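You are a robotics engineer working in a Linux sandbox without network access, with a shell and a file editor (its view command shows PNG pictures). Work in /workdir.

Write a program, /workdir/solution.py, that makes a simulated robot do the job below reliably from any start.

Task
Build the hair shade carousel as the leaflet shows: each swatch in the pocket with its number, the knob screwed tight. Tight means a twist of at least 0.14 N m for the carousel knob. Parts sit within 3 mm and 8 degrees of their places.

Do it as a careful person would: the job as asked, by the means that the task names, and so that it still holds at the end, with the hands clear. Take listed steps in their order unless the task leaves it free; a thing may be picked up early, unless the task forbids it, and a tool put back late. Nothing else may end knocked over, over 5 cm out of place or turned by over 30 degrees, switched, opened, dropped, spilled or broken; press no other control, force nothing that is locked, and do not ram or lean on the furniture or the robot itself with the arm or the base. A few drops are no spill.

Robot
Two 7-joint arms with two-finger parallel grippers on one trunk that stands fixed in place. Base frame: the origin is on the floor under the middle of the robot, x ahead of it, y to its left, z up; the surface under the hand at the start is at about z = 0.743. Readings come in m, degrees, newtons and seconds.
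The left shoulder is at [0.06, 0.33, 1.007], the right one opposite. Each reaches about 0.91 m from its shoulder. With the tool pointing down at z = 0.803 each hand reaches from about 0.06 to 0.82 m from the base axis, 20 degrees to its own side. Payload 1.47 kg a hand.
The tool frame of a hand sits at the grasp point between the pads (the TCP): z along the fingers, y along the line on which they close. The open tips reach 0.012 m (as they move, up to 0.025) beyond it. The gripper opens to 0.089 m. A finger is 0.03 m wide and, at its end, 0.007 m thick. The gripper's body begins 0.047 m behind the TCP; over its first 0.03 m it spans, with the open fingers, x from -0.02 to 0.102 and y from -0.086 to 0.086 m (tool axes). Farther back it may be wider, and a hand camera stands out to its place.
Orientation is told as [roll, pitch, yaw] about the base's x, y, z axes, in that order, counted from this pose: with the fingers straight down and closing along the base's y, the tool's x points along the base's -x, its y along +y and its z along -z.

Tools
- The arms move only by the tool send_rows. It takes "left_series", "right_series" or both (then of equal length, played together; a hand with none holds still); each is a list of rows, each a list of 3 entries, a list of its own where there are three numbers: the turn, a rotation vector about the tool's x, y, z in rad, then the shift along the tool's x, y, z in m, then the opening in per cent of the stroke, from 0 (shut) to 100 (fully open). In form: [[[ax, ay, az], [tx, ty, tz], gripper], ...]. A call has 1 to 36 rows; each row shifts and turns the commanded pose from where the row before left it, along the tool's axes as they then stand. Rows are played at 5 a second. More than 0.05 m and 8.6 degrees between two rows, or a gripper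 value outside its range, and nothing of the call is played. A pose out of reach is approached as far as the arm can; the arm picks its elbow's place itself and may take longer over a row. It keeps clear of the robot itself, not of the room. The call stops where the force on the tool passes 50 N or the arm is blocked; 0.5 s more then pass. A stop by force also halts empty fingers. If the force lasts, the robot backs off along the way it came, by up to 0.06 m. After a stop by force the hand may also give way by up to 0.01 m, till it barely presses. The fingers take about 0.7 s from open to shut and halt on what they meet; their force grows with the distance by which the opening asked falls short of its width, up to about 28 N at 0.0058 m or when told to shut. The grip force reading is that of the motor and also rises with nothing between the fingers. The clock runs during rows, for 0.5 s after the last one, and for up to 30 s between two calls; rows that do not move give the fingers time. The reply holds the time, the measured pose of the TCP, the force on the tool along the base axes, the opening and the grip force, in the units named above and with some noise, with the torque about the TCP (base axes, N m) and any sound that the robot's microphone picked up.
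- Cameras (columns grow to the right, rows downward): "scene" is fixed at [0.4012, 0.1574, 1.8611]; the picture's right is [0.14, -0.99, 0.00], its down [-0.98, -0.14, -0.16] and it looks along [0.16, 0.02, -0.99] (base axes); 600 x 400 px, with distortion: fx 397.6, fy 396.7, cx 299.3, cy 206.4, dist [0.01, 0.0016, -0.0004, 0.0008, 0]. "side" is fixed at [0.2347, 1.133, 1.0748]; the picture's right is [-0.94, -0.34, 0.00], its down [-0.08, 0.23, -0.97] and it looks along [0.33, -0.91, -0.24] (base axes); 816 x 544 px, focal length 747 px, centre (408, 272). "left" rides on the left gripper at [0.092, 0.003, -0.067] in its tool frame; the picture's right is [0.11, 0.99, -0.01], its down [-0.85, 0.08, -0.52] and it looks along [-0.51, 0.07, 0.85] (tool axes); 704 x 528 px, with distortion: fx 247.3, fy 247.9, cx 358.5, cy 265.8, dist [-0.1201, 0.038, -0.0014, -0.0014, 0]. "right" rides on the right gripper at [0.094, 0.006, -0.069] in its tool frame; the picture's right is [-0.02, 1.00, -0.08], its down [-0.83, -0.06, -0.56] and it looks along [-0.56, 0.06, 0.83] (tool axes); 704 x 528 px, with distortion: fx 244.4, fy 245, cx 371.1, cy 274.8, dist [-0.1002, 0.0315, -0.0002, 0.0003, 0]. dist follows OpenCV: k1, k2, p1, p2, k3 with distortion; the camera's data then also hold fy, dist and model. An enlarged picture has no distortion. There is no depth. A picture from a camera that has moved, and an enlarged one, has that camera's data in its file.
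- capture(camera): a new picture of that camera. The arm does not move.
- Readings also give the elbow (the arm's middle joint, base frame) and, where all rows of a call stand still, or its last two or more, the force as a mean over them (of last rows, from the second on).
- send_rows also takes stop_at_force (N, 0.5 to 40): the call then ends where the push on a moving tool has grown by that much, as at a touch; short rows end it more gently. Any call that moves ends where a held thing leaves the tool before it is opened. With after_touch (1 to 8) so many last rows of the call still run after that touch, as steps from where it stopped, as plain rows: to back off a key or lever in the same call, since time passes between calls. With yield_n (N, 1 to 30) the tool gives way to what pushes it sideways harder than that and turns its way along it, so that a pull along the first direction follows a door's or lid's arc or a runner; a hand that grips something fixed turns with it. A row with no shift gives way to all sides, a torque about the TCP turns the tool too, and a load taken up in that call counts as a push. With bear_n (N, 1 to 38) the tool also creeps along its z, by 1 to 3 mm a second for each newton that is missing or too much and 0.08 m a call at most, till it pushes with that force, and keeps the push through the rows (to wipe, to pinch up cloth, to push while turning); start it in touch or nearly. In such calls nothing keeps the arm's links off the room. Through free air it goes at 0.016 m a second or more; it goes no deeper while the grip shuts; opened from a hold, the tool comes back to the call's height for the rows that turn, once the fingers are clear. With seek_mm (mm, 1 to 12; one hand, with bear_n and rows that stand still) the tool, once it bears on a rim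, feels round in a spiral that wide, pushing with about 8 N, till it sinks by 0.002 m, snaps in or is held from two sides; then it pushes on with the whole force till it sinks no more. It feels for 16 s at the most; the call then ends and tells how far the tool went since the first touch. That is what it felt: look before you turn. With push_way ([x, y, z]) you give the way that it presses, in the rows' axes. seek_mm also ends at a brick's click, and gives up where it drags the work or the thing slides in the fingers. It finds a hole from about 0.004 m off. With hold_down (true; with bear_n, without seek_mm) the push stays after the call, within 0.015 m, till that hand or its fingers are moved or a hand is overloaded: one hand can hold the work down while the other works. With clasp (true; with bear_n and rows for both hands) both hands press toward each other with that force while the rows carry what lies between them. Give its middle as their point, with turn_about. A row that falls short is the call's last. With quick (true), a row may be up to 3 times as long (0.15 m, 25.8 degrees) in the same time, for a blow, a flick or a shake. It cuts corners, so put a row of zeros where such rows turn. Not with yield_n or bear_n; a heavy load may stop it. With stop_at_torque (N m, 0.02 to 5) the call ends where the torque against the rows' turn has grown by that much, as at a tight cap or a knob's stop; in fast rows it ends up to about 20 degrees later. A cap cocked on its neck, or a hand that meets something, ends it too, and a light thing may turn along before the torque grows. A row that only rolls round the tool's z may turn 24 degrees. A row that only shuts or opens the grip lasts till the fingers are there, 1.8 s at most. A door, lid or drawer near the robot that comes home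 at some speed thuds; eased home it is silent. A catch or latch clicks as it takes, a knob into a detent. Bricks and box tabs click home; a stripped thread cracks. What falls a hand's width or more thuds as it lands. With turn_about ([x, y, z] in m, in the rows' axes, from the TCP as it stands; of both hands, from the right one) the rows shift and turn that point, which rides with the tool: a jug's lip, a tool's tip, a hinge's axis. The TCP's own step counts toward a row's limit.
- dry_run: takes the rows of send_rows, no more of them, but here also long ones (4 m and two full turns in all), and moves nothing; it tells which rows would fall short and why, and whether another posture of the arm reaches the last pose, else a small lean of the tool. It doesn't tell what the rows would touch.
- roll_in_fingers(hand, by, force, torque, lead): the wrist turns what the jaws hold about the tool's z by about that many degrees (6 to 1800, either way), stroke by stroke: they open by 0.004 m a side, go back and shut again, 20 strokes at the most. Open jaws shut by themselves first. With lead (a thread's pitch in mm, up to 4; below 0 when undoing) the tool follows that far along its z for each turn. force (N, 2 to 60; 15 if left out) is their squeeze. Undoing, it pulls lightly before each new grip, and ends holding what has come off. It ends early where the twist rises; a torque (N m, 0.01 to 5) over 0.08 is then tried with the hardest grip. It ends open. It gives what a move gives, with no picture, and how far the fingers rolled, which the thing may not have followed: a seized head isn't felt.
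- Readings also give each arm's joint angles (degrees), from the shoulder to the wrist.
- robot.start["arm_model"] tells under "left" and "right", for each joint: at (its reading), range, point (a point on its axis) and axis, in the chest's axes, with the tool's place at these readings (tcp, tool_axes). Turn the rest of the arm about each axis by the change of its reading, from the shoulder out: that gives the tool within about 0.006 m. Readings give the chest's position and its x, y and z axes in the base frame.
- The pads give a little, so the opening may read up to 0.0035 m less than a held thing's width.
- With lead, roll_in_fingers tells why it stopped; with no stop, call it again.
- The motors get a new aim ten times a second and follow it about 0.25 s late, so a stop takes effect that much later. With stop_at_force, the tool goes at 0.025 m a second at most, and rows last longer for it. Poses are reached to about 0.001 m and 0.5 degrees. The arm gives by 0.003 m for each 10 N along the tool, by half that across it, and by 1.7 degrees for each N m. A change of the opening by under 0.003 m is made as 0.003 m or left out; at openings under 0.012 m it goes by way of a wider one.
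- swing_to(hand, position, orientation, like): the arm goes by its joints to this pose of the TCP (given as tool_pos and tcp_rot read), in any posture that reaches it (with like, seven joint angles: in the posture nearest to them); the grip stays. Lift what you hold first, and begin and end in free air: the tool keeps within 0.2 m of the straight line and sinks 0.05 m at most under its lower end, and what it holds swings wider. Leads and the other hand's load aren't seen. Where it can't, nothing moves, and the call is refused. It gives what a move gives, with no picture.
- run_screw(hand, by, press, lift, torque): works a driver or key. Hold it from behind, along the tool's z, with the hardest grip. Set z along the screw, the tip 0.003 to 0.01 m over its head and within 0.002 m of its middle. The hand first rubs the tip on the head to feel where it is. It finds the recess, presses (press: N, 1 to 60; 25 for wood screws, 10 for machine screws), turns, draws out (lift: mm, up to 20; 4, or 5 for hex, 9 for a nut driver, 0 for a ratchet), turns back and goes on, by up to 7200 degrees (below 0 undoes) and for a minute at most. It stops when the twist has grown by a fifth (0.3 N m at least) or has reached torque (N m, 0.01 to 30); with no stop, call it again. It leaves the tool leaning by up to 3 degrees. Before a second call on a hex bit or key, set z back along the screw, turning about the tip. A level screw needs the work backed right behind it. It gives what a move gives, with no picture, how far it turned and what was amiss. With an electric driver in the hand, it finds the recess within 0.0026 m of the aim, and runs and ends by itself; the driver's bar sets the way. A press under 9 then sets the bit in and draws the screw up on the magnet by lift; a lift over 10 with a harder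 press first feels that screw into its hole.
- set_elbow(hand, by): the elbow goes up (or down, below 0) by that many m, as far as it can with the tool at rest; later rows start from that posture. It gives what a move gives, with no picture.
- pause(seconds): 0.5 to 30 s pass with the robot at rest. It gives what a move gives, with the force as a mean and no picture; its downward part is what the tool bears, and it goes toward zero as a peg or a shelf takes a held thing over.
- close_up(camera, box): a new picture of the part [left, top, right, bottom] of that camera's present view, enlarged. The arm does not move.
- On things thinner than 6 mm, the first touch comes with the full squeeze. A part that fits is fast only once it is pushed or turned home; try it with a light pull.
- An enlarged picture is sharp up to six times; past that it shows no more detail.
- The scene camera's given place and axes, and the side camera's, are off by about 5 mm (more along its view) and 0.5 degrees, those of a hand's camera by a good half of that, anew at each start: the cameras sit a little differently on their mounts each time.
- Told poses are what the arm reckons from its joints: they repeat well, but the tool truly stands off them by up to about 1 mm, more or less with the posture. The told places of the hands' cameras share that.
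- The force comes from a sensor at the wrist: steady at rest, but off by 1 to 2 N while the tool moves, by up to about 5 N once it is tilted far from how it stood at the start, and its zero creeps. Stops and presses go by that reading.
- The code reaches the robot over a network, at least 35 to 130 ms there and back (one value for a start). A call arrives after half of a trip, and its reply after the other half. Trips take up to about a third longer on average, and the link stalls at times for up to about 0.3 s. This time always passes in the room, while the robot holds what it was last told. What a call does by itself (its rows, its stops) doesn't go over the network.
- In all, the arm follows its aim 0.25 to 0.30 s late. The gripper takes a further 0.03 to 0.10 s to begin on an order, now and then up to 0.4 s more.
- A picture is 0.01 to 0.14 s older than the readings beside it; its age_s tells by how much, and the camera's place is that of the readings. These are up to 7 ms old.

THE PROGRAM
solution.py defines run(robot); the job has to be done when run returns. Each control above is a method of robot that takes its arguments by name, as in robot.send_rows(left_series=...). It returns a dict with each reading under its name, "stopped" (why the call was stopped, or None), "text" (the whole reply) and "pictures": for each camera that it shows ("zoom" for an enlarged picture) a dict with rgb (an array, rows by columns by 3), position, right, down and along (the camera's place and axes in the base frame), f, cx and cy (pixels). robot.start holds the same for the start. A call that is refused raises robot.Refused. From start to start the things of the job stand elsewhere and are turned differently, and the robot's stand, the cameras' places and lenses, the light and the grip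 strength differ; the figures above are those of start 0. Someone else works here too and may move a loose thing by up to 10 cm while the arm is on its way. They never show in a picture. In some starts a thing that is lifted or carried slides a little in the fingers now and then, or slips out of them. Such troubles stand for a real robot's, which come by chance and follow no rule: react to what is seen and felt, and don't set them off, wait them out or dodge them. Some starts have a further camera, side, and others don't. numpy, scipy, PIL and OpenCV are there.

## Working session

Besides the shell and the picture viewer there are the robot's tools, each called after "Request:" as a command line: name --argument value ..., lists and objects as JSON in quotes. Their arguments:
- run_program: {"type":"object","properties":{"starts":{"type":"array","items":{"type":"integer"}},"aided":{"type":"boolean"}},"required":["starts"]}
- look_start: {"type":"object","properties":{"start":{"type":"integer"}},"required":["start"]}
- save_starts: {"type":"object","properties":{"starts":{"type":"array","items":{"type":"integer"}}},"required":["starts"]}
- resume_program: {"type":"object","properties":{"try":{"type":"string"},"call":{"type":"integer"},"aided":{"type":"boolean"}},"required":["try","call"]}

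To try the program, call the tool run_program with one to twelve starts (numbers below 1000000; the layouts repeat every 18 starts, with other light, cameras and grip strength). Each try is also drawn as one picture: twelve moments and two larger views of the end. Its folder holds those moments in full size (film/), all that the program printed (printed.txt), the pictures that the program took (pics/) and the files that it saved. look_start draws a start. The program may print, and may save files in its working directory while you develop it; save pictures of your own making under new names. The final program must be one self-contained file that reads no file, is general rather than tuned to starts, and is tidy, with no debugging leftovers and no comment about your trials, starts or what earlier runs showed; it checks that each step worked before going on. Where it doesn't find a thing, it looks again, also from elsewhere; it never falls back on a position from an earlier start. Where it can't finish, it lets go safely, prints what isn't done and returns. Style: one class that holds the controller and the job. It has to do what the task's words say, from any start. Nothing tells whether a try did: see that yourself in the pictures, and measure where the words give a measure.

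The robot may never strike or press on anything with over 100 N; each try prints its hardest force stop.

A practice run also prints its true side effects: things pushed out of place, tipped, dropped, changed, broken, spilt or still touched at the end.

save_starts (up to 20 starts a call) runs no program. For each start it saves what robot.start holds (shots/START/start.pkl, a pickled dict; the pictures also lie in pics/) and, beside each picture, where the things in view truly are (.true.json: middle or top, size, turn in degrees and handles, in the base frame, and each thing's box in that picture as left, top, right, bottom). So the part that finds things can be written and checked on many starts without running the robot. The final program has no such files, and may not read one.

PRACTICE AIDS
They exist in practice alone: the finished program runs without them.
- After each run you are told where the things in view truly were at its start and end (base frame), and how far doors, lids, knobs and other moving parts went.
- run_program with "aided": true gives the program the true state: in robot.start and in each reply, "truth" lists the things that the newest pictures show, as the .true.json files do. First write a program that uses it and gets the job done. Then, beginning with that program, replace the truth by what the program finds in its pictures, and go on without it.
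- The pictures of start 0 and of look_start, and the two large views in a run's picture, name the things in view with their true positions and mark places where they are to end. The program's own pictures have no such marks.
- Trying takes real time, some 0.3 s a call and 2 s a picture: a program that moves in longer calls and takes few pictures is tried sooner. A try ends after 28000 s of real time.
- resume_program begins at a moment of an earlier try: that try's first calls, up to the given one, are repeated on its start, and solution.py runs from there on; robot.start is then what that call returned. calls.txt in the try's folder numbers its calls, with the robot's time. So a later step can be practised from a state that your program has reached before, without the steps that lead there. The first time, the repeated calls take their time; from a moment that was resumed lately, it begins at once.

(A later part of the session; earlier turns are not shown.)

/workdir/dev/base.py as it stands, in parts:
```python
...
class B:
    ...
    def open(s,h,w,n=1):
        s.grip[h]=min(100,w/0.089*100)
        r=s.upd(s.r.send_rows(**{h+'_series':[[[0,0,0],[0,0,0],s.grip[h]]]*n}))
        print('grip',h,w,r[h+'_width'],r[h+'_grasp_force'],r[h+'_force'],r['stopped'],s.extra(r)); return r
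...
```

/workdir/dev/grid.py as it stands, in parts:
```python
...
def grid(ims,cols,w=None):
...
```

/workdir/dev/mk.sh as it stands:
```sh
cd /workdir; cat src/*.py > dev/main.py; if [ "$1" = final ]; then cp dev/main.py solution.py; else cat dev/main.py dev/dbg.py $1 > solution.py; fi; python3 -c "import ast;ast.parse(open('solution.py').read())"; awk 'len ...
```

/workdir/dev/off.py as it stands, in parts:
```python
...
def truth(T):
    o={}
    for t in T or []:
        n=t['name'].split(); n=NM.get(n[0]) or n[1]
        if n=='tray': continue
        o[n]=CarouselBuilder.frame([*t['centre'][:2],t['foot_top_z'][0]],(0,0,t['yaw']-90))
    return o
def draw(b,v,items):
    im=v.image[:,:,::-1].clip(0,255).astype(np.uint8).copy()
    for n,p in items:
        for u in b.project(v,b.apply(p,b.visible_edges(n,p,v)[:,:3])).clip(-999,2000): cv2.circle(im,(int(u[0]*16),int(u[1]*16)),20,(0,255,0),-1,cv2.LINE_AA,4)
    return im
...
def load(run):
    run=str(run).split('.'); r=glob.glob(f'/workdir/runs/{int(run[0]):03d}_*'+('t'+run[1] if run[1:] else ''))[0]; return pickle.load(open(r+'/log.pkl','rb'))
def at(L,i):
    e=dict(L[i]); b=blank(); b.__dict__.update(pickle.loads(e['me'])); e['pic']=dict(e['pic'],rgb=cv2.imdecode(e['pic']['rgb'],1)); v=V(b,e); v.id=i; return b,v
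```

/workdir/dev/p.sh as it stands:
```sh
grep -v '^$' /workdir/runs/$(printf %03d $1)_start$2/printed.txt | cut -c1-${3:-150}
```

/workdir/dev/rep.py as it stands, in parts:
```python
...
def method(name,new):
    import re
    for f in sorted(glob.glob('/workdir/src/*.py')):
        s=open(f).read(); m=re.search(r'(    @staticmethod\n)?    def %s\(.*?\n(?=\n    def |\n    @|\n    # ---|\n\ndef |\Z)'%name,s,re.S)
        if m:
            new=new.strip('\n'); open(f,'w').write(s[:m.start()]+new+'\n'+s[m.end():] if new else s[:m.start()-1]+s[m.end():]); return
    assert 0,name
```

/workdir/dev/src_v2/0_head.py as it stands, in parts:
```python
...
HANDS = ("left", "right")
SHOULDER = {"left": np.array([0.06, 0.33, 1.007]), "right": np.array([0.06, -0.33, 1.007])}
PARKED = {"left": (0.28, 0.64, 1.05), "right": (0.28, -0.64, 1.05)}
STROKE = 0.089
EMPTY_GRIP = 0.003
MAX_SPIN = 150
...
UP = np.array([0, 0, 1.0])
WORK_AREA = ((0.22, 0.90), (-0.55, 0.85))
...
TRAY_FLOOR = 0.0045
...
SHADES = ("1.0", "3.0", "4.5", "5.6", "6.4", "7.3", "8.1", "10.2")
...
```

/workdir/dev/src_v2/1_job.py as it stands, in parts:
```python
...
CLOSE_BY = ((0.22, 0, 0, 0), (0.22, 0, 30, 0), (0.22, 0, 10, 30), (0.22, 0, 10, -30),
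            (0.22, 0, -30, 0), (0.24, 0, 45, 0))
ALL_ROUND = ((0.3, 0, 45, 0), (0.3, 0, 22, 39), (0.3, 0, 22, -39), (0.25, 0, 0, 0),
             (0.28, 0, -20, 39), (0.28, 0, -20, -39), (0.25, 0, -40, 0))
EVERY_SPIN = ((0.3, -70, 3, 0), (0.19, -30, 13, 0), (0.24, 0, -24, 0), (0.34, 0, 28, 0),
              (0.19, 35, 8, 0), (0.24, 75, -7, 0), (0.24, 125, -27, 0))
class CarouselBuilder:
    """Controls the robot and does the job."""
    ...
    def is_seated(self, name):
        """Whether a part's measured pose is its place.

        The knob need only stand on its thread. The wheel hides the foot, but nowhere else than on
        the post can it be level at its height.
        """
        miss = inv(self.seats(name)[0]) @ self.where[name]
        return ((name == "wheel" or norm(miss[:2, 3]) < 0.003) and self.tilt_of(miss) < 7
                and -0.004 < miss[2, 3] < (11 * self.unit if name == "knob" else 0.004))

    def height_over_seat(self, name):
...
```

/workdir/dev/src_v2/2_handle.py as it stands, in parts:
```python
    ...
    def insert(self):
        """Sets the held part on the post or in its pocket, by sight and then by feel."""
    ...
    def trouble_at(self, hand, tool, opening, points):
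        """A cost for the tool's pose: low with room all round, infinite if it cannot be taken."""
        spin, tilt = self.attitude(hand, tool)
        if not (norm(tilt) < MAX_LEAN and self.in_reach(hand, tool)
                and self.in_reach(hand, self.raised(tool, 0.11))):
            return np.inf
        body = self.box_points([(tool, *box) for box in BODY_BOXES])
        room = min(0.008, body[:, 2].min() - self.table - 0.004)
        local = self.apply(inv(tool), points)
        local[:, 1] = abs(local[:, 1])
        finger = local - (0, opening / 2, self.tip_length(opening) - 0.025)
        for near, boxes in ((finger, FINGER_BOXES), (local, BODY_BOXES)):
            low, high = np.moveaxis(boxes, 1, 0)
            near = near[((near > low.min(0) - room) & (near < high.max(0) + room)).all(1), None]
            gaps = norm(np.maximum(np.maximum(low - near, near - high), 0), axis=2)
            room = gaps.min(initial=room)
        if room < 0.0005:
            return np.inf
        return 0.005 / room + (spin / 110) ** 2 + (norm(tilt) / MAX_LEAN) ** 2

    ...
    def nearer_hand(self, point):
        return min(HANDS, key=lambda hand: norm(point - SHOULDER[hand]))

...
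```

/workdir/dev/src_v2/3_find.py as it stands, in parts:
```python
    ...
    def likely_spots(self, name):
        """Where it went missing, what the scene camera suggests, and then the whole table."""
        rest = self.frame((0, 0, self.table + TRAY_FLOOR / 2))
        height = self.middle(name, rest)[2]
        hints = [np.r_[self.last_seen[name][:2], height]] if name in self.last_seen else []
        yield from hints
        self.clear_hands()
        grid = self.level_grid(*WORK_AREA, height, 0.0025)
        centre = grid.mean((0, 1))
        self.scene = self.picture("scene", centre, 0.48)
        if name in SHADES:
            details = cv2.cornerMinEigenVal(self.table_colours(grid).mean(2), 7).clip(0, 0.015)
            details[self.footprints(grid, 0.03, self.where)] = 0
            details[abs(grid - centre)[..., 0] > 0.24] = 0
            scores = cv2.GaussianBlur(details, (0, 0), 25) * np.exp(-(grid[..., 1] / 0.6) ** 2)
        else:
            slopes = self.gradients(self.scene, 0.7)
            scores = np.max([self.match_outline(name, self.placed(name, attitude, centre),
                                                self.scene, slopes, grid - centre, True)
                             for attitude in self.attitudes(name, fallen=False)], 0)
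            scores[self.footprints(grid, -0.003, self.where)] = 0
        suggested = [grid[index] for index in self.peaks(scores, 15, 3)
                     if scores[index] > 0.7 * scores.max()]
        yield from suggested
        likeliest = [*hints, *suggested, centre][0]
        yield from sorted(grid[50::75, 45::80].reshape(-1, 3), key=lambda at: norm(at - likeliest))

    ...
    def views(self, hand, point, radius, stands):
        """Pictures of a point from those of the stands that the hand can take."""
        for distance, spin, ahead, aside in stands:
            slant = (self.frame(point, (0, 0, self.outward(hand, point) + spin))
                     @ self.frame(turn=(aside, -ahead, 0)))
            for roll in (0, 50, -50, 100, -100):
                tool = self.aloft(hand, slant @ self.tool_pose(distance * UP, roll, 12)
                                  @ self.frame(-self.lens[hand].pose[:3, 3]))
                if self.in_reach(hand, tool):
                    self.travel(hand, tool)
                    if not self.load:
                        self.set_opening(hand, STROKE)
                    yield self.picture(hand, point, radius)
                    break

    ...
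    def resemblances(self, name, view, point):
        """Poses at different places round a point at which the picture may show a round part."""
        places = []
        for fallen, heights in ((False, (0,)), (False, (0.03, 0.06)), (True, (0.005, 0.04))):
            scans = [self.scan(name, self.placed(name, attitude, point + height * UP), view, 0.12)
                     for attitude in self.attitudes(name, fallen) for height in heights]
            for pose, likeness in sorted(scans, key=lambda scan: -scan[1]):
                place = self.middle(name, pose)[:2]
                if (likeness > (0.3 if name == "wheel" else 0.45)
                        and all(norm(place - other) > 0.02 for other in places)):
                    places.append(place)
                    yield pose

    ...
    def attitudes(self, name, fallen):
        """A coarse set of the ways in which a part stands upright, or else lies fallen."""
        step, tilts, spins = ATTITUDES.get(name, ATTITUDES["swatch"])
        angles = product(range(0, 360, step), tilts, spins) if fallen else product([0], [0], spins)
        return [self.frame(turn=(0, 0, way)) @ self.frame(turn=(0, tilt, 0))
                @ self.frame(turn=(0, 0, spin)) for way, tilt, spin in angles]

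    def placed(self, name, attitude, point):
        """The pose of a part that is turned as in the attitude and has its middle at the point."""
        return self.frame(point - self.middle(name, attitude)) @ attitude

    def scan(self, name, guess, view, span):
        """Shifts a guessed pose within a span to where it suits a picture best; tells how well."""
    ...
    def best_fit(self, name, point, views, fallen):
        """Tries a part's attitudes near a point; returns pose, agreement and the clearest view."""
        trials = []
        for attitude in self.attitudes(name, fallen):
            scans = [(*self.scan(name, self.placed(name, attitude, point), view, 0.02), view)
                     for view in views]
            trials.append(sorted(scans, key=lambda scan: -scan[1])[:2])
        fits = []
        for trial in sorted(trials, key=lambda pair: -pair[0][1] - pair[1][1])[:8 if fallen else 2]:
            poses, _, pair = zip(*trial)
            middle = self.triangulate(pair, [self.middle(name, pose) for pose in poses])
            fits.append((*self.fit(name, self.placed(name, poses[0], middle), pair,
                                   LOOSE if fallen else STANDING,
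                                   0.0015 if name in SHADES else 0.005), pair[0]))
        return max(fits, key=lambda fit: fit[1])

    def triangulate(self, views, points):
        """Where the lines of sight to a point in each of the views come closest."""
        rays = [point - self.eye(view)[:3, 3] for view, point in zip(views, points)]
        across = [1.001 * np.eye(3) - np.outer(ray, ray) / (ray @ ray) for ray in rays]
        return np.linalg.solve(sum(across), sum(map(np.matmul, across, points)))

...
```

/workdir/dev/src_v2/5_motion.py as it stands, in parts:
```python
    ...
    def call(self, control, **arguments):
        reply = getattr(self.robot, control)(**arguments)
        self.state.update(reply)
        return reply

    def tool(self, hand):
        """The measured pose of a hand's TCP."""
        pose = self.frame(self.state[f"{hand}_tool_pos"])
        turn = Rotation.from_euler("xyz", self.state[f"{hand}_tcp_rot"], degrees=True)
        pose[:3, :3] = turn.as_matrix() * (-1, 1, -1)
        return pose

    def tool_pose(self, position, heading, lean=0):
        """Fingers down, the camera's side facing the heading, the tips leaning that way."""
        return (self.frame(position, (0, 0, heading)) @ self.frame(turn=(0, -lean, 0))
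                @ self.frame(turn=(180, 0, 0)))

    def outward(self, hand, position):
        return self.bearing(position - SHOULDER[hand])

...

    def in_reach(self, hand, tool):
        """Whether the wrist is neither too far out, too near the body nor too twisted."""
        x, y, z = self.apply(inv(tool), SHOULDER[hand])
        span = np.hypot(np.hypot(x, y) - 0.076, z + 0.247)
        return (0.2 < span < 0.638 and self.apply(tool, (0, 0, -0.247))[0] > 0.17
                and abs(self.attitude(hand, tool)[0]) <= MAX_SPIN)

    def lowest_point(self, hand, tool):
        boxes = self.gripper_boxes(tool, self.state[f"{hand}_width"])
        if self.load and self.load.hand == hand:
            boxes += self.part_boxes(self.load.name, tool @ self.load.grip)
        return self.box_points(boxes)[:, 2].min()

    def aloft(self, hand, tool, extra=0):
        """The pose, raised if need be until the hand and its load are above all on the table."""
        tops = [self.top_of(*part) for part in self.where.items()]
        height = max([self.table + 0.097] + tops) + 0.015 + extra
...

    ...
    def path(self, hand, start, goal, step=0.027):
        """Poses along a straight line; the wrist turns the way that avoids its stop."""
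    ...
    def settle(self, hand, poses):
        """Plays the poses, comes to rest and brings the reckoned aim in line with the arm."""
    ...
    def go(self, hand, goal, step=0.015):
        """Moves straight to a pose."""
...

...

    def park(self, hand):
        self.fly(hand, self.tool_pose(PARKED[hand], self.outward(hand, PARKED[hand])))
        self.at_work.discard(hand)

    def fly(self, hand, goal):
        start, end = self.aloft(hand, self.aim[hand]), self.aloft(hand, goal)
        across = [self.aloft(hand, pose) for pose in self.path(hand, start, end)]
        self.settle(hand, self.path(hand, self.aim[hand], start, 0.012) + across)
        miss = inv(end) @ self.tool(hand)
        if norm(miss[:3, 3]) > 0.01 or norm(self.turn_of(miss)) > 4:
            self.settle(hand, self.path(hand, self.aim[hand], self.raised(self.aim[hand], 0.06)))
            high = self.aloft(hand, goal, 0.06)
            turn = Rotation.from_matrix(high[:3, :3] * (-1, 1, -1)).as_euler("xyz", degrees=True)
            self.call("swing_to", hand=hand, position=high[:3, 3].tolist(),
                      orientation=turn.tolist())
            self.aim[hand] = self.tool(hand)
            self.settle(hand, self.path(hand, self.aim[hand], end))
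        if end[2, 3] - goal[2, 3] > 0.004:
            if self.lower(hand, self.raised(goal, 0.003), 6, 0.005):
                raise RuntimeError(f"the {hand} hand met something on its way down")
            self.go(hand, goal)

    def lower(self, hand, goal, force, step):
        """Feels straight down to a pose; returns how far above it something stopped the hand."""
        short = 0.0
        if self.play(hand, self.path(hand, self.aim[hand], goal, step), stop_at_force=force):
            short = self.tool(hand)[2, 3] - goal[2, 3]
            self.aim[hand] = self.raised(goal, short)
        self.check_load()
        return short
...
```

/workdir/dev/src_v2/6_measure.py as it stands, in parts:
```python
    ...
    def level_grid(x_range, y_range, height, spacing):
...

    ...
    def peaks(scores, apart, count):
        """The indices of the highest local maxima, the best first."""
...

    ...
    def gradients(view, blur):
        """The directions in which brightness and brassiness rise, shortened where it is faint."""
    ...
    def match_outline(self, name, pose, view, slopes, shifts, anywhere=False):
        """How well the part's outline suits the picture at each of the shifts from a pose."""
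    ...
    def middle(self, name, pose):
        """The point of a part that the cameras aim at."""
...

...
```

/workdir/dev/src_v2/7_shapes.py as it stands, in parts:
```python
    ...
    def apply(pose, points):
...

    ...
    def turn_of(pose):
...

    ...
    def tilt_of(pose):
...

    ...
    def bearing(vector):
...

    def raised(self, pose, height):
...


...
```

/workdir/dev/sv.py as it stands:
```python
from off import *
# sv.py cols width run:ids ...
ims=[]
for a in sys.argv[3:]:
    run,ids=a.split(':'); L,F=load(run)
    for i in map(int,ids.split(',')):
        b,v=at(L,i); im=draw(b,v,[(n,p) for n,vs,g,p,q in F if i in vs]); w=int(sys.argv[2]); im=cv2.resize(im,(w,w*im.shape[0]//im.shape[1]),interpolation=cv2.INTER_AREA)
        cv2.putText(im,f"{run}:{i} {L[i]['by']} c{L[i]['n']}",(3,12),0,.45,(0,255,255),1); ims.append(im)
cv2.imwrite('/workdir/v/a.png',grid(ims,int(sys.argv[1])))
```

View /workdir/runs/019_start16/film.png

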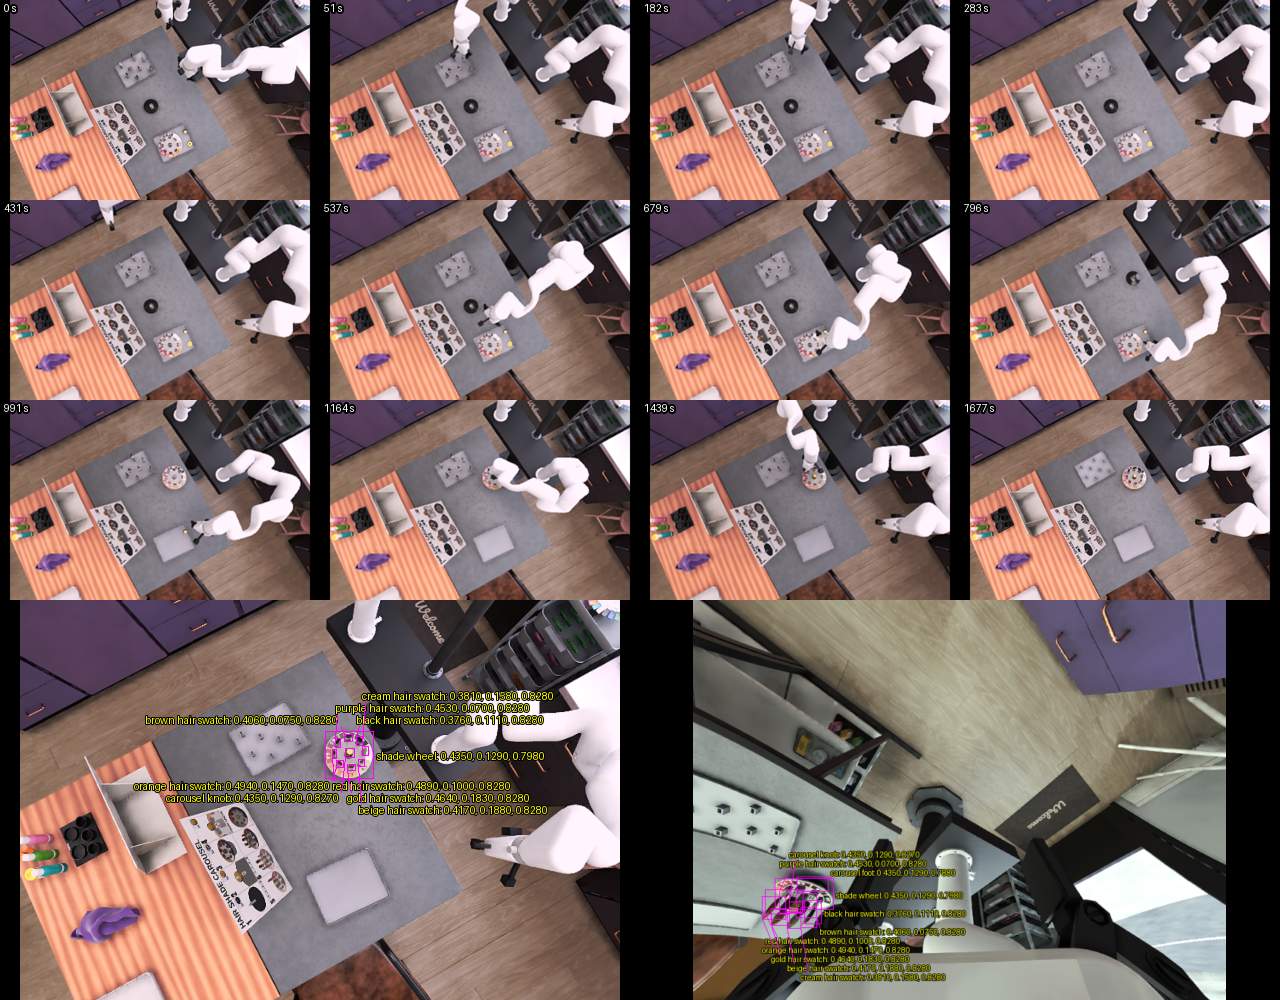

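```bash
cd /workdir && sh dev/p.sh 19 8 150 | sed -n '/STEP locate 1.0/,/STEP install 4.5/p'| grep -v 'left 0.0'; sh dev/p.sh 19 17 130 | sed -n '/STEP install 3.0/,/STEP install 4.5/p'; cd dev; cat > t30.py <<'E'
from off import *
ims=[]
for r in ['18.1','18.4']+[f'19.{i}' for i in (7,8,10,11,12,13,14,15,16,17)]:
    L,F=load(r); b,v=at(L,0); T=truth(L[0]['truth']); name='wheel'
    h=b.table+TRAY_FLOOR/2+.008; g=b.level_grid(*WORK_AREA,h,.0025); c=g.mean((0,1))
    sl=b.gradients(v,.7); t=time.time()
    sc=np.max([b.match_outline(name,b.placed(name,a,c),v,sl,g-c,True) for a in b.attitudes(name,False)],0)
    print(r,round(time.time()-t),[(round(float(sc[i]),2),int(1000*norm(g[i][:2]-T[name][:2,3]))) for i in b.peaks(sc,15,5)])
    if r in('19.16','19.17'): ims.append(draw(b,v,[]))
cv2.imwrite('/workdir/v/a.png',grid(ims,2))
E
python3 t30.py
```

```text
STEP locate 1.0 call 229 t 601.7 cpu 98
  fit 10.2 v[52] survey_swatches q0.49 [ 667.5 -115.7  750.8] tilt 0.0 ERR [ 38.5 -78.7   0.4] ttilt 0
  fit 7.3 v[52] survey_swatches q0.91 [ 685.5 -134.6  750.2] tilt 0.0 ERR [-0.5  1.4 -0.2] ttilt 0
  fit 5.6 v[52] survey_swatches q0.91 [678.5  19.8 750.9] tilt 0.0 ERR [-1.5  0.8  0.5] ttilt 0
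  fit 10.2 v[52] survey_swatches q0.59 [502.9  16.7 766.4] tilt 86.5 ERR [-90.8  35.9 -21.2] ttilt 0
  fit 4.5 v[53] survey_swatches q0.85 [552.6 -48.4 753.9] tilt 0.0 ERR [ 0.6 -2.4  3.5] ttilt 0
  fit 8.1 v[53] survey_swatches q0.91 [499.8   9.2 749.7] tilt 0.0 ERR [-1.2  1.2 -0.7] ttilt 0
  fit 10.2 v[53] survey_swatches q0.57 [691.5 -27.5 770.2] tilt 89.6 ERR [ 98.1  -7.8 -19.5] ttilt 0
  fit 10.2 v[54] survey_swatches q0.88 [628.1 -35.8 750.6] tilt 0.0 ERR [-0.9  1.2  0.2] ttilt 0
  fit 1.0 v[54] survey_swatches q0.86 [589.4  31.  751.1] tilt 0.0 ERR [-1.5  2.   0.7] ttilt 0
  fit 3.0 v[54] survey_swatches q0.94 [553.4  95.1 754.6] tilt 0.0 ERR [-2.6  1.1  4.2] ttilt 0
STEP locate 6.4 call 239 t 644.5 cpu 119
  fit 6.4 v[58] survey_swatches q0.83 [710.2  -7.4 751.5] tilt 0.0 ERR [0.2 0.6 1.1] ttilt 0
STEP install 1.0 call 245 t 670.6 cpu 129
  plan 1.0 right spin -68 lean 0 [ 0.  -0.  62.9]
  fit 1.0 v[59] look_again q0.95 [590.8  30.4 751.4] tilt 0.2 ERR [-0.2  1.3  1. ] ttilt 0
  !! 255 right hand out of reach, approached as far as the arm can row 13 (row 13: joint 1 at its end (1 is at the shoulder); short by 0.018 m and 7.0
  !! 256 right hand out of reach, approached as far as the arm can row 1 (row 1: joint 1 at its end (1 is at the shoulder); short by 0.014 m and 0.0 d
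Setback: it found no way there; nothing moved
  lower 260 left 49.4 F [0.4, 0.0, 0.4] w 0.0249
  fit wheel v[60] find_carousel q0.82 [371.4 141.5 778.2] tilt 0.2 ERR [-0.6  0.4 -0.4] ttilt 0
  fit 1.0 v[65] survey_swatches q0.89 [ 367.1 -144.5  748.1] tilt 0.0 ERR [1.1 1.5 2.7] ttilt 0
  fit 1.0 v[66, 67, 68, 69] best0 q0.22 [ 367.3 -151.4  739.5] tilt 0.0 ERR [ 1.3 -5.3 -5.9] ttilt 0
  fit 1.0 v[66, 67, 68, 69] best1 q0.44 [ 364.2 -152.1  745.4] tilt 17.0 ERR [-0.3  5.4 -1.7] ttilt 0
  fit 1.0 v[78] survey_swatches q0.93 [ 369.  -152.3  752.5] tilt 0.0 ERR [ 3.  -6.3  7.1] ttilt 0
  fit 1.0 v[79, 80, 81, 82] best0 q0.94 [ 365.7 -145.4  745.5] tilt 0.1 ERR [-0.2  0.6  0. ] ttilt 0
  plan 1.0 right spin -42 lean 0 [ 0.  -0.  62.9]
  fit 1.0 v[83] look_again q0.97 [ 366.  -145.3  747. ] tilt 0.2 ERR [0.1 0.6 1.6] ttilt 0
  fit 1.0 v[84] sight_load q0.99 [387.  198.9 862.7] tilt 0.7 ERR [0.3 0.6 1.3] ttilt 1
  SLID 1.0 [-0.2  0.7 -4.5] [0.6 0.1 0. ]
  fit wheel v[85] sight_carousel q0.83 [371.8 141.  778.3] tilt 0.1 ERR [-0.1  0.  -0.3] ttilt 0
  lower 325 left 1.2 F [0.9, 0.2, 0.7] w 0.0249
  fit wheel v[86] sight_carousel q0.90 [371.4 141.  778.1] tilt 0.1 ERR [-0.6  0.9 -0.5] ttilt 0
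  fit 1.0 v[87] look_again q1.00 [388.3 199.  785.4] tilt 0.1 ERR [-0.6  0.9  0.9] ttilt 0
STEP install 3.0 call 330 t 922.3 cpu 216
  plan 3.0 left spin -2 lean 0 [ 7.   0.  62.9]
  fit 3.0 v[88] look_again q0.96 [557.4  93.2 751.9] tilt 0.3 ERR [ 1.5 -0.9  1.5] ttilt 0
  plan 3.0 left spin -2 lean 0 [ 7.  -0.  62.9]
  fit 3.0 v[89] look_again q0.97 [557.1  93.4 752. ] tilt 0.3 ERR [ 1.2 -0.7  1.6] ttilt 0
  fit 3.0 v[90] sight_load q0.98 [341.1 194.3 880. ] tilt 1.0 ERR [ 0.8 -0.7  1.6] ttilt 1
  fit wheel v[91] sight_carousel q0.86 [372.5 141.  779.1] tilt 0.2 ERR [0.6 0.9 0.5] ttilt 0
  lower 351 left 10.7 F [0.4, 0.8, -1.2] w 0.0253
  fit 3.0 v[92] sight_load q0.99 [343.6 193.1 879.9] tilt 0.4 ERR [ 0.4 -0.6  1.4] ttilt 1
  fit wheel v[93] sight_carousel q0.86 [372.4 141.8 778.8] tilt 0.2 ERR [1.5 0.7 0.2] ttilt 0
  fit wheel v[94] sight_carousel q0.85 [372.2 141.3 779. ] tilt 0.2 ERR [1.3 0.3 0.4] ttilt 0
  fit 3.0 v[95] look_again q1.00 [344.7 193.8 785.8] tilt 0.1 ERR [ 0.7 -0.2  1.4] ttilt 0
STEP install 4.5 call 364 t 994.0 cpu 220
STEP install 3.0 call 270 t 711.6 cpu 172
  plan 3.0 right spin -24 lean 0 [ 7.   0.  68.4]
  lower 273 left 0.0 F [0.0, -0.1, 0.0] w 0.0332
  fit 3.0 v[67] look_again q1.00 [ 563.7 -148.2  751.3] tilt 0.2 ERR [0.6 0.9 0.5] ttilt 0
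  lower 277 left 0.0 F [0.2, -0.2, 0.1] w 0.0332
  fit 3.0 v[68] sight_load q0.98 [353.4  89.6 889. ] tilt 0.1 ERR [ 0.3  0.7 -0.7] ttilt 0
  fit wheel v[69] sight_carousel q0.85 [409.6 121.2 781.5] tilt 0.4 ERR [-0.5  0.3 -0.6] ttilt 0
  lower 284 left 0.0 F [0.2, 0.0, 0.3] w 0.0276
  lower 286 left 11.5 F [-0.1, -0.2, -0.4] w 0.0276
  fit 3.0 v[70] sight_load q0.99 [352.4  89.  889.6] tilt 0.6 ERR [ 0.2  0.4 -0.1] ttilt 0
  fit wheel v[71] sight_carousel q0.85 [409.6 121.1 781.6] tilt 0.4 ERR [-0.5  0.1 -0.5] ttilt 0
  lower 291 left 0.0 F [0.3, -0.2, -0.2] w 0.0276
  lower 293 left 11.9 F [0.1, -0.3, -0.1] w 0.0276
  fit wheel v[72] sight_carousel q0.87 [409.6 121.4 781.3] tilt 0.4 ERR [-0.5  0.5 -0.8] ttilt 0
  fit 3.0 v[73] look_again q0.99 [352.9  89.8 788.6] tilt 0.5 ERR [ 0.5  0.6 -0.1] ttilt 0
STEP install 4.5 call 300 t 784.0 cpu 176
18.1 31 [(0.39, 14), (0.2, 129), (0.19, 80), (0.18, 625), (0.18, 699)]
18.4 32 [(0.6, 8), (0.18, 527), (0.18, 69), (0.18, 673), (0.17, 93)]
19.7 33 [(0.47, 21), (0.22, 60), (0.2, 615), (0.17, 472), (0.16, 676)]
19.8 34 [(0.46, 6), (0.18, 305), (0.18, 663), (0.18, 604), (0.17, 817)]
19.10 27 [(0.33, 7), (0.19, 268), (0.18, 466), (0.18, 57), (0.18, 523)]
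19.11 33 [(0.39, 5), (0.19, 67), (0.18, 435), (0.17, 566), (0.17, 81)]
19.12 27 [(0.4, 7), (0.2, 72), (0.19, 573), (0.19, 92), (0.18, 73)]
19.13 27 [(0.43, 5), (0.21, 77), (0.19, 654), (0.19, 63), (0.19, 243)]
19.14 34 [(0.6, 5), (0.2, 73), (0.18, 559), (0.17, 256), (0.17, 710)]
19.15 35 [(0.45, 7), (0.25, 693), (0.2, 668), (0.2, 76), (0.2, 598)]
19.16 36 [(0.19, 669), (0.18, 754), (0.18, 713), (0.16, 615), (0.16, 10)]
19.17 36 [(0.4, 14), (0.18, 321), (0.18, 72), (0.18, 788), (0.17, 821)]
```

View /workdir/v/a.png

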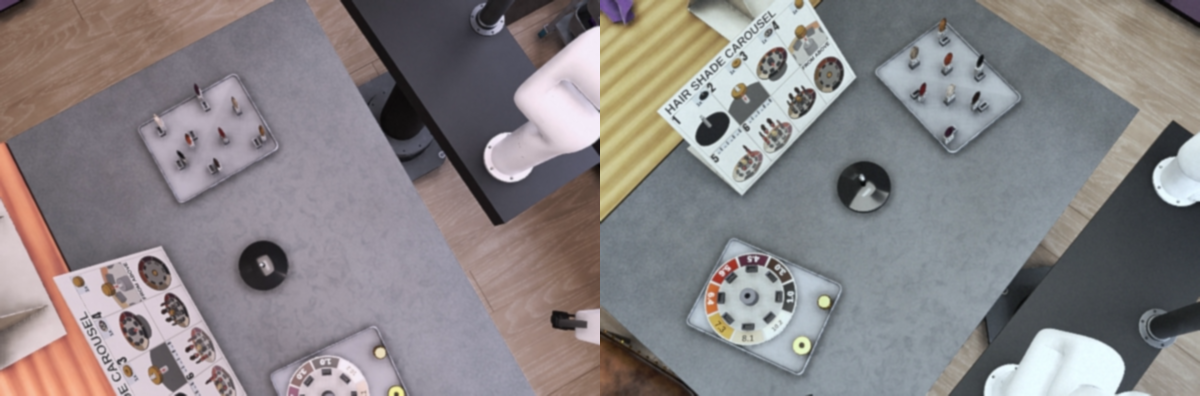

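```bash
cd /workdir && sh dev/p.sh 19 17 130 | sed -n '1,/STEP set_out/p'; python3 - <<'E'
import pickle
S=pickle.load(open('shots/8/start.pkl','rb'))
m=S['arm_model']['right']; print(m.keys() if isinstance(m,dict) else m); print([j['range'] for j in m['joints']] if 'joints' in m else m)
for r,a,b in(('019_start8',226,262),('019_start11',308,317),('019_start13',233,241)):
  C=pickle.load(open(f'runs/{r}/calls.pkl','rb')); print(r)
  for c in C:
    d=c[3]
    if a<=c[0]<=b and c[1]!='close_up' and (c[2].get('right_series',0)>5 or c[1]=='swing_to'): print(c[0],c[1][:5],d['right_tool_pos'],d['right_tcp_rot'],[round(x) for x in d['right_joint angles']],[round(x,2) for x in d['right_elbow']])
E
cd dev; python3 sv.py 4 400 19.8:66,67,68,69,79,80,81,82
```

```text
STEP size_up wheel call 0 t 0.0 cpu 1
  fit wheel v[2, 3, 4, 5, 6, 7] calibrate q0.35 [643.7 563.2 801.2] tilt 2.2 ERR [ 0.5  1.6 48.6] ttilt 0
  fit wheel v[2, 3, 4, 5, 6, 7] calibrate q0.40 [643.  563.9 798.6] tilt 1.7 ERR [ 0.3  2.5 45.9] ttilt 0
  fit wheel v[9, 10, 11, 12, 13, 14, 15] calibrate q0.85 [642.9 560.8 750.1] tilt 0.1 ERR [-0.1 -0.2  0.1] ttilt 0
  fit wheel v[9, 10, 11, 12, 13, 14, 15] calibrate q0.85 [642.9 560.8 750.1] tilt 0.1 ERR [-0.1 -0.2  0.1] ttilt 0
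  cal left 1.0597 [0.212, 0.212, 0.036] [-0.6  1.3  3.9] [-0.02, 0.09, -0.2] [5, 6, 7, 0, 1, 2, 3, 4]
STEP set_out foot call 33 t 134.1 cpu 104
dict_keys(['at', 'range', 'point', 'axis', 'slides', 'tcp', 'tool_axes'])
{'at': [26.42, -3.41, 4.47, 115.03, 0.26, 68.34, -149.3], 'range': [[-175.0, 175.0], [-116.0, 118.0], [-175.0, 175.0], [-3.0, 181.0], [-175.0, 175.0], [-95.0, 178.0], [-175.0, 175.0]], 'point': [[0.06, -0.33, 0.0], [0.06, -0.33, 0.0], [0.0444, -0.3378, 0.2925], [0.0893, -0.3109, 0.2956], [0.3872, -0.133, 0.2414], [0.3872, -0.133, 0.2414], [0.4526, -0.0941, 0.1444]], 'axis': [[0.0, 0.0, 1.0], [-0.445, 0.8955, 0.0], [-0.0533, -0.0265, 0.9982], [-0.5133, 0.8582, -0.0046], [0.7986, 0.4757, -0.3686], [-0.5119, 0.859, -0.0004], [0.0007, 0.0, -1.0]], 'slides': [False, False, False, False, False, False, False], 'tcp': [0.4527, -0.0941, -0.0054], 'tool_axes': [[-1.0, -0.0016, -0.0007], [-0.0016, 1.0, 0.0], [0.0007, 0.0, -1.0]]}
019_start8
226 send_ [0.4054, 0.1038, 0.9529] [0.1, 5.0, -48.5] [14, 21, 42, 99, -10, 64, -74] [0.19, -0.26, 1.27]
228 send_ [0.362, 0.1396, 0.9597] [0.2, -14.8, 1.5] [19, 17, 47, 105, -30, 60, -102] [0.16, -0.25, 1.28]
230 send_ [0.2804, -0.64, 1.0502] [-0.1, 0.1, 125.6] [-55, -19, 0, 123, 0, 76, 0] [0.03, -0.29, 1.3]
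232 send_ [0.4795, -0.1012, 0.8787] [0.2, 57.2, -151.5] [-38, -5, 68, 145, 176, 20, -172] [0.09, -0.29, 1.3]
234 send_ [0.5934, -0.1826, 0.9042] [-44.6, 28.8, -167.9] [-40, 21, 45, 120, 54, 44, -64] [0.19, -0.39, 1.27]
236 send_ [0.4743, 0.0381, 0.9047] [44.4, 29.2, -134.8] [53, 16, 4, 118, -69, 56, 71] [0.14, -0.22, 1.27]
238 send_ [0.5959, -0.0378, 0.9406] [0.0, 12.1, -151.7] [21, 20, 9, 100, -4, 49, 3] [0.2, -0.27, 1.26]
240 send_ [0.2806, -0.6405, 1.052] [0.1, 0.0, 125.1] [-21, -22, -28, 122, -10, 78, 10] [-0.01, -0.33, 1.3]
242 send_ [0.5384, -0.1004, 0.8771] [0.2, 56.9, -154.6] [159, -29, -125, 149, 21, -49, -32] [0.23, -0.35, 1.25]
244 send_ [0.6523, -0.1876, 0.904] [-44.5, 28.9, -170.7] [121, -54, -108, 112, 0, 30, -26] [0.23, -0.51, 1.17]
247 send_ [0.5891, 0.0306, 0.8831] [0.0, -0.1, 146.0] [176, -58, -113, 74, -53, 80, 94] [0.32, -0.3, 1.14]
252 send_ [0.5909, 0.0302, 0.8147] [-0.3, 0.1, 145.5] [175, -63, -116, 78, -57, 73, 96] [0.34, -0.31, 1.12]
255 send_ [0.5466, 0.0668, 0.9219] [-0.4, -0.1, 169.1] [175, -68, -92, 74, -68, 93, 81] [0.34, -0.3, 1.12]
256 send_ [0.5473, 0.0656, 0.9282] [-0.3, -0.1, 169.0] [175, -67, -92, 74, -67, 94, 80] [0.33, -0.3, 1.12]
258 send_ [0.3656, -0.1462, 0.9212] [-0.3, -0.1, 169.0] [118, -72, -66, 138, -60, 91, 91] [0.23, -0.55, 1.12]
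259 send_ [0.3661, -0.1453, 0.8125] [-0.3, -0.1, 169.0] [118, -74, -83, 145, -75, 80, 94] [0.24, -0.55, 1.09]
260 send_ [0.3662, -0.1451, 0.8088] [-0.4, -0.1, 169.0] [119, -74, -84, 145, -76, 80, 94] [0.24, -0.55, 1.09]
262 send_ [0.3657, -0.1458, 0.8825] [-0.3, -0.1, 169.0] [117, -73, -71, 141, -65, 87, 92] [0.23, -0.55, 1.11]
019_start11
308 send_ [0.4217, -0.3481, 0.8961] [-44.4, 29.1, 179.8] [7, 30, -51, 134, -107, -80, 73] [0.24, -0.35, 1.25]
310 send_ [0.3565, -0.1199, 0.8956] [42.1, 29.6, -147.9] [-48, -80, 79, 130, -134, -50, 170] [-0.09, -0.08, 1.07]
313 send_ [0.6293, -0.149, 0.8797] [7.1, 10.6, -174.5] [-143, -78, 90, 37, -103, -88, 174] [0.32, -0.2, 1.07]
314 send_ [0.6278, -0.1493, 0.8991] [7.2, 10.6, -174.4] [-146, -80, 77, 31, -91, -94, 176] [0.33, -0.21, 1.07]
315 swing [0.7226, -0.1584, 0.934] [0.0, -0.2, 179.7] [14, 50, 0, 48, 0, 82, 15] [0.31, -0.27, 1.15]
316 send_ [0.7229, -0.1583, 0.8738] [0.1, 0.4, 179.7] [14, 50, 0, 59, 0, 71, 15] [0.31, -0.27, 1.16]
019_start13
234 send_ [0.4886, 0.0264, 0.8938] [44.6, 28.9, -136.2] [102, 81, -93, 85, -133, -54, 175] [0.05, -0.04, 1.05]
237 send_ [0.6459, -0.0435, 0.8822] [16.7, 28.5, -163.5] [56, 88, -112, 49, -90, -78, 175] [0.26, -0.12, 1.04]
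238 send_ [0.6457, -0.0439, 0.8961] [16.7, 28.6, -163.5] [55, 86, -112, 47, -91, -79, 176] [0.27, -0.12, 1.05]
239 swing [0.7823, -0.1034, 0.9331] [-0.3, 16.9, 175.3] [14, 54, 12, 48, -18, 64, 30] [0.32, -0.25, 1.14]
240 send_ [0.7826, -0.1032, 0.8734] [0.2, 17.2, 175.4] [14, 55, 11, 55, -19, 56, 32] [0.32, -0.26, 1.13]
```

View /workdir/v/a.png

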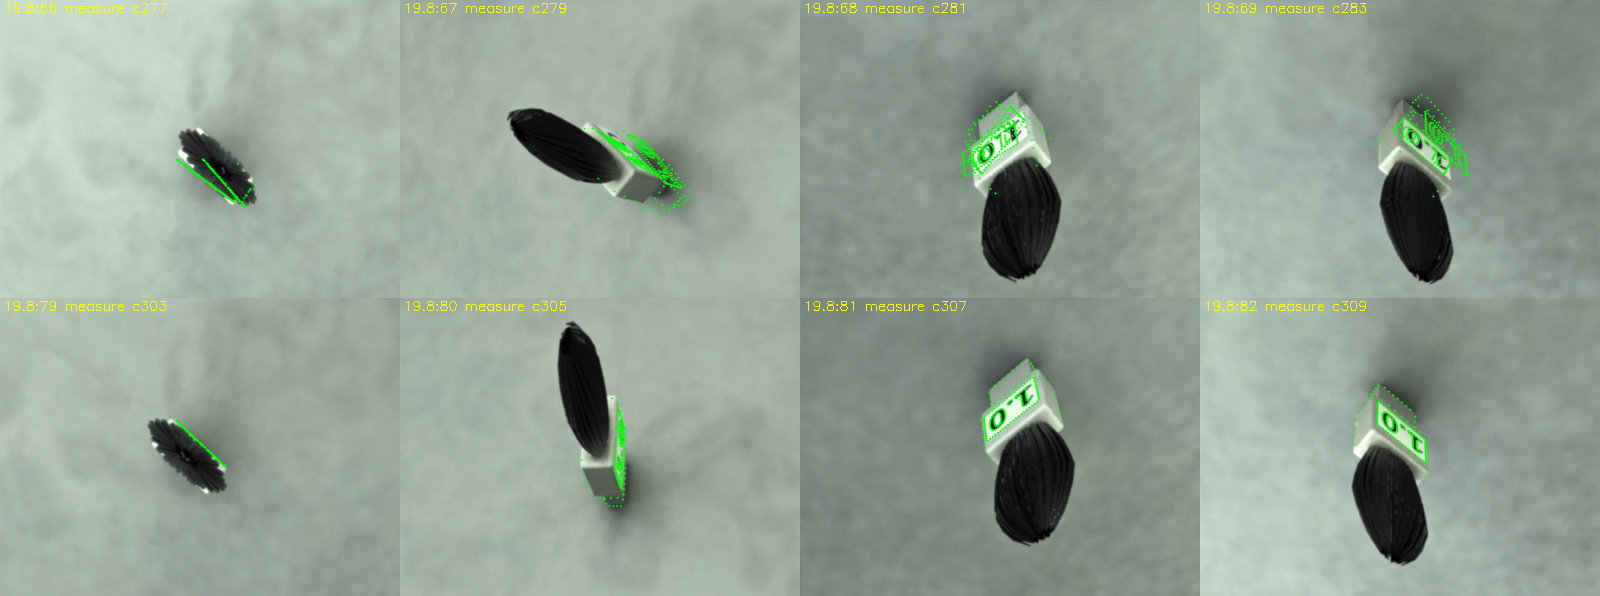

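```bash
cd /workdir/dev && cat > t31.py <<'E'
from off import *
L,F=load('19.8'); vs=[at(L,i)[1] for i in (66,67,68,69)]; b,_=at(L,66); name='1.0'; point=b.middle(name,b.where[name]); T=truth(L[66]['truth'])[name]; print(T[:3,3],b.bearing(T[:3,0]))
for a in b.attitudes(name,False):
    sc=[(*b.scan(name,b.placed(name,a,point),v,.02),v) for v in vs]
    poses,_,pair=zip(*sorted(sc,key=lambda s:-s[1])[:2]); m=b.triangulate(pair,[b.middle(name,p) for p in poses])
    print(round(b.bearing(a[:3,0])),[round(float(s[1]),2) for s in sc],(m-b.middle(name,T))*1000)
def bend(hand,tool):
    x,y,z=b.apply(inv(tool),SHOULDER[hand]); span=np.hypot(np.hypot(x,y)-.076,z+.247)
    w=b.apply(tool,(0,0,-.247))-SHOULDER[hand]
    side=np.cross(UP,w); side/=norm(side)
    back=np.cross(w,tool[:3,2])@side
    return np.degrees(np.arctan2(back-.076,w@tool[:3,2])-np.arccos(np.clip((span**2+.0344)/(.702*span),-1,1)))-12.7
import pickle
for r in ('019_start8','019_start11','019_start13','019_start7'):
  C=pickle.load(open(f'../runs/{r}/calls.pkl','rb')); o=[]
  for c in C:
    d=c[3]
    for h in HANDS:
        if c[2].get(h+'_series',0)>5:
            b.state=d; e=bend(h,b.tool(h)); j=d[h+'_joint angles']
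            if e<30: o.append(f"{c[0]}:{e:.0f}|{j[2]:.0f},{j[4]:.0f},{j[5]:.0f}")
  print(r,' '.join(o))
E
python3 t31.py
```

```text
[ 0.37 -0.15  0.75] -11.0
0 [0.0, 0.0, 0.49, 0.37] [-0.29 -0.02 -1.8 ]
20 [0.0, 0.0, 0.48, 0.43] [-14.88  22.23  34.19]
40 [0.0, 0.32, 0.0, 0.4] [-15.4   33.06   6.38]
60 [0.0, 0.48, 0.0, 0.35] [ 33.08 -23.39  10.99]
80 [0.0, 0.39, 0.4, 0.36] [ -1.07  20.87 -11.36]
100 [0.0, 0.45, 0.39, 0.27] [ 1.18 12.15 14.93]
120 [0.0, 0.35, 0.45, 0.0] [-19.71  -1.5   -5.54]
140 [0.0, 0.38, 0.44, 0.37] [ -1.03   2.12 -22.3 ]
160 [0.0, 0.4, 0.63, 0.39] [ 1.51 -5.33 -8.85]
019_start8 8:27|0,29,32 10:-1|-4,-3,-1 24:-20|16,0,-20 54:-22|12,-6,-22 58:-22|18,-13,-22 117:-21|24,-14,-22 218:19|94,40,26 222:14|38,60,29 224:30|40,20,32 232:-51|68,176,20 234:25|45,54,44 236:24|4,-69,56 242:-46|-125,21,-49 244:25|-108,-0,30 495:-14|-1,1,-14
019_start11 8:24|-33,48,35 10:-2|-5,-10,-2 24:-20|-35,-21,-21 46:19|63,39,24 54:-7|9,-82,10 81:21|66,48,30 85:26|27,23,28 90:12|29,12,12 108:21|69,53,33 112:26|34,24,28 117:14|35,13,15 135:21|71,59,37 165:14|150,-57,28 284:18|76,-57,33 288:22|117,-67,47 290:27|88,-59,47 298:-37|112,-121,48 300:26|39,-141,-48 302:28|-103,-122,-58
019_start13 8:20|-41,46,29 12:1|-35,-65,9 14:29|-31,-17,30 26:-8|7,-84,11 43:30|9,-1,30 57:14|-16,-55,26 114:15|66,25,17 123:30|34,-21,31 216:18|97,44,26 220:21|125,-42,28 222:28|76,-21,30 230:-53|86,-148,42 232:23|16,-130,-56 234:22|-93,-133,-54 237:25|-112,-90,-78 238:26|-112,-91,-79 422:-15|-14,24,-16
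019_start7 8:21|-19,42,29 12:-1|-20,-39,1 26:-20|-3,0,-20 49:19|55,24,20 57:13|6,-48,22 85:28|16,5,28 94:21|61,38,26 124:-5|56,6,-3 258:18|75,-52,30 262:23|118,-64,46 264:29|88,-56,46 272:-52|86,-145,54 274:24|90,-59,47 276:23|72,-93,85 383:28|87,-82,74 453:-14|103,-112,64
```

```bash
cd /workdir && python3 - <<'E'
import sys; sys.path.insert(0,'dev'); from rep import *
rep("centre, 0.48)","centre, 0.7)")
rep("((False, (0,)), (False, (0.03, 0.06)), (True, (0.005, 0.04))):",
    "((False, (-0.016, 0, 0.016)), (False, (0.035, 0.06)),\n                                (True, (0.005, 0.04))):")
rep("""        trials = []
        for attitude in self.attitudes(name, fallen):
""","""        trials, guess = [], self.where[name]
        for attitude in self.attitudes(name, fallen) + [guess] * (fallen or name in SHADES):
""")
rep("for roll in (0, 50, -50, 100, -100):","for roll in (0, 45, -45, 90, -90, 130, -130):")
method('in_reach','''
    def in_reach(self, hand, tool):
        """Whether the wrist is neither too far out, too near, too straight nor too twisted."""
        x, y, z = self.apply(inv(tool), SHOULDER[hand])
        span = np.hypot(np.hypot(x, y) - WRIST_OFFSET, z + HAND_LENGTH)
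        if not 0.2 < span < 0.638:
            return False
        wrist = self.apply(tool, (0, 0, -HAND_LENGTH)) - SHOULDER[hand]
        across = np.cross(wrist, tool[:3, 2]) @ np.cross(UP, wrist) / norm(wrist[:2])
        bend = (np.arctan2(across - WRIST_OFFSET, wrist @ tool[:3, 2])
                - np.arccos((span ** 2 + FOREARM ** 2 - UPPER_ARM ** 2) / (2 * span * FOREARM)))
        return bend > 0.4 and wrist[0] > 0.11 and abs(self.attitude(hand, tool)[0]) <= MAX_SPIN
''')
method('fly','''
    def fly(self, hand, goal):
        """Goes up, across and down to a pose; an arm that winds up on the way is unwound."""
        end = self.aloft(hand, goal)
        if not self.cross(hand, end):
            self.cross(hand, self.parking_pose(hand))
            heading = self.outward(hand, PARKED[hand])
            self.call("swing_to", hand=hand, position=list(PARKED[hand]),
                      orientation=[0, 0, heading % 360 - 180], like=[heading, *PLAIN_POSTURE])
            self.aim[hand] = self.tool(hand)
            self.cross(hand, end)
        if end[2, 3] - goal[2, 3] > 0.004:
            if self.lower(hand, self.raised(goal, 0.003), 6, 0.005):
                raise RuntimeError(f"the {hand} hand met something on its way down")
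            self.go(hand, goal)

    def cross(self, hand, end):
        """Goes up and across to a pose; tells whether the arm got there in an easy posture."""
        start = self.aloft(hand, self.aim[hand])
        across = [self.aloft(hand, pose) for pose in self.path(hand, start, end)]
        self.settle(hand, self.path(hand, self.aim[hand], start, 0.012) + across)
        miss, joints = inv(end) @ self.tool(hand), self.state[f"{hand}_joint angles"]
        return (norm(miss[:3, 3]) < 0.01 and norm(self.turn_of(miss)) < 4
                and np.abs(joints[::2]).max() < 168 and joints[5] > 0)
''')
method('park','''
    def park(self, hand):
        self.fly(hand, self.parking_pose(hand))
        self.at_work.discard(hand)

    def parking_pose(self, hand):
        return self.tool_pose(PARKED[hand], self.outward(hand, PARKED[hand]))
''')
rep("""STROKE = 0.089
""","""PLAIN_POSTURE = (-19, 0, 123, 0, 76, 0)  # joints 2 to 7 of a parked arm
UPPER_ARM, FOREARM, WRIST_OFFSET, HAND_LENGTH = 0.298, 0.351, 0.076, 0.247
STROKE = 0.089
""")
rep("""        return ((name == "wheel" or norm(miss[:2, 3]) < 0.003) and self.tilt_of(miss) < 7
                and -0.004 < miss[2, 3] < (11 * self.unit if name == "knob" else 0.004))
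""","""        highest = {"knob": 0.002 + 10 * self.unit, "ring": 0.006}.get(name, 0.004)
        return ((name == "wheel" or norm(miss[:2, 3]) < 0.003) and self.tilt_of(miss) < 7
                and -0.004 < miss[2, 3] < highest)
""")
E
sh dev/mk.sh; cd dev; cat > t32.py <<'E'
from off import *
L,F=load('19.8'); b,v=at(L,66)
S=pickle.load(open('/workdir/shots/8/start.pkl','rb'))
class R: start=S
c=CarouselBuilder(R); c.table=.745
def trav(h,t): c.cur=(h,t)
c.travel=trav; c.set_opening=lambda *a:0
c.picture=lambda h,p,r: "%d/%d"%(c.attitude(*c.cur)[0],norm(c.attitude(*c.cur)[1]))
for p in[(.33,.12),(.41,.12),(.39,-.12),(.5,.4),(.5,-.25),(.6,-.1),(.62,-.28),(.68,-.15),(.75,-.25),(.83,-.35),(.67,.69),(.76,.58),(.72,.1)]:
    P=np.r_[p,.775]; h=c.nearer_hand(P); print(p,' | '.join(' '.join((list(c.views(h,P,.1,[s])) or ['-'])[0] for s in st) for st in (CLOSE_BY,ALL_ROUND,EVERY_SPIN)))
E
python3 t32.py
```

```text
1616 dev/main.py
(0.33, 0.12) 54/11 142/23 -90/20 -65/42 0/17 - | - - -26/51 0/11 16/39 -16/39 0/27 | -83/14 -90/23 0/11 -110/30 94/18 83/4 124/14
(0.41, 0.12) 0/11 140/23 -44/28 -8/37 0/17 - | - -114/33 -20/51 0/11 13/39 -13/39 0/27 | -81/14 -88/23 0/11 -106/30 43/19 82/4 124/14
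(0.39, -0.12) 0/11 140/23 9/37 43/28 0/17 - | - 22/51 113/33 0/11 14/39 -14/39 0/27 | -81/14 -88/23 0/11 107/30 43/19 82/4 123/14
(0.5, 0.4) 0/11 103/32 6/37 -7/37 0/17 - | - 17/51 -17/51 0/11 11/39 -12/39 0/27 | -80/14 -37/24 0/11 105/30 42/19 81/4 124/14
(0.5, -0.25) 0/11 103/32 7/37 -7/37 0/17 - | - 17/51 -17/51 0/11 12/39 -12/39 0/27 | -80/14 -37/24 0/11 105/30 42/19 81/4 123/14
(0.6, -0.1) 0/11 100/32 4/37 -4/37 0/17 - | 140/38 11/51 -11/51 0/11 8/39 -8/39 - | -77/14 -35/24 0/11 53/37 40/19 79/4 124/14
(0.62, -0.28) 0/11 101/32 4/37 -4/37 0/17 - | 140/38 12/51 -12/51 0/11 8/39 -8/39 - | -78/14 -35/24 0/11 54/37 40/19 79/4 124/14
(0.68, -0.15) 0/11 100/32 3/37 -3/37 - - | - 9/51 -9/51 0/11 - - - | -77/14 -34/24 - 52/37 39/19 79/4 124/14
(0.75, -0.25) 0/11 99/32 2/37 -3/37 - - | 139/38 8/51 -8/51 0/11 - - - | -76/14 -34/24 - 52/37 39/19 79/4 124/14
(0.83, -0.35) 0/11 98/32 2/37 -2/37 - 138/38 | 138/38 6/51 -6/51 0/11 - - - | -28/14 -33/24 - 51/37 38/19 31/8 82/20
(0.67, 0.69) 0/11 99/32 2/37 -2/37 - - | 139/38 7/51 -7/51 0/11 - - - | -76/14 -34/24 - 52/37 39/19 31/8 124/14
(0.76, 0.58) 0/11 99/32 2/37 -2/37 - - | 138/38 6/51 -7/51 0/11 - - - | -28/14 -34/24 - 52/37 39/19 31/8 82/20
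(0.72, 0.1) 0/11 99/32 2/37 -2/37 - - | 139/38 7/51 -8/51 0/11 - - - | -76/14 -34/24 - 52/37 39/19 79/4 124/14
```

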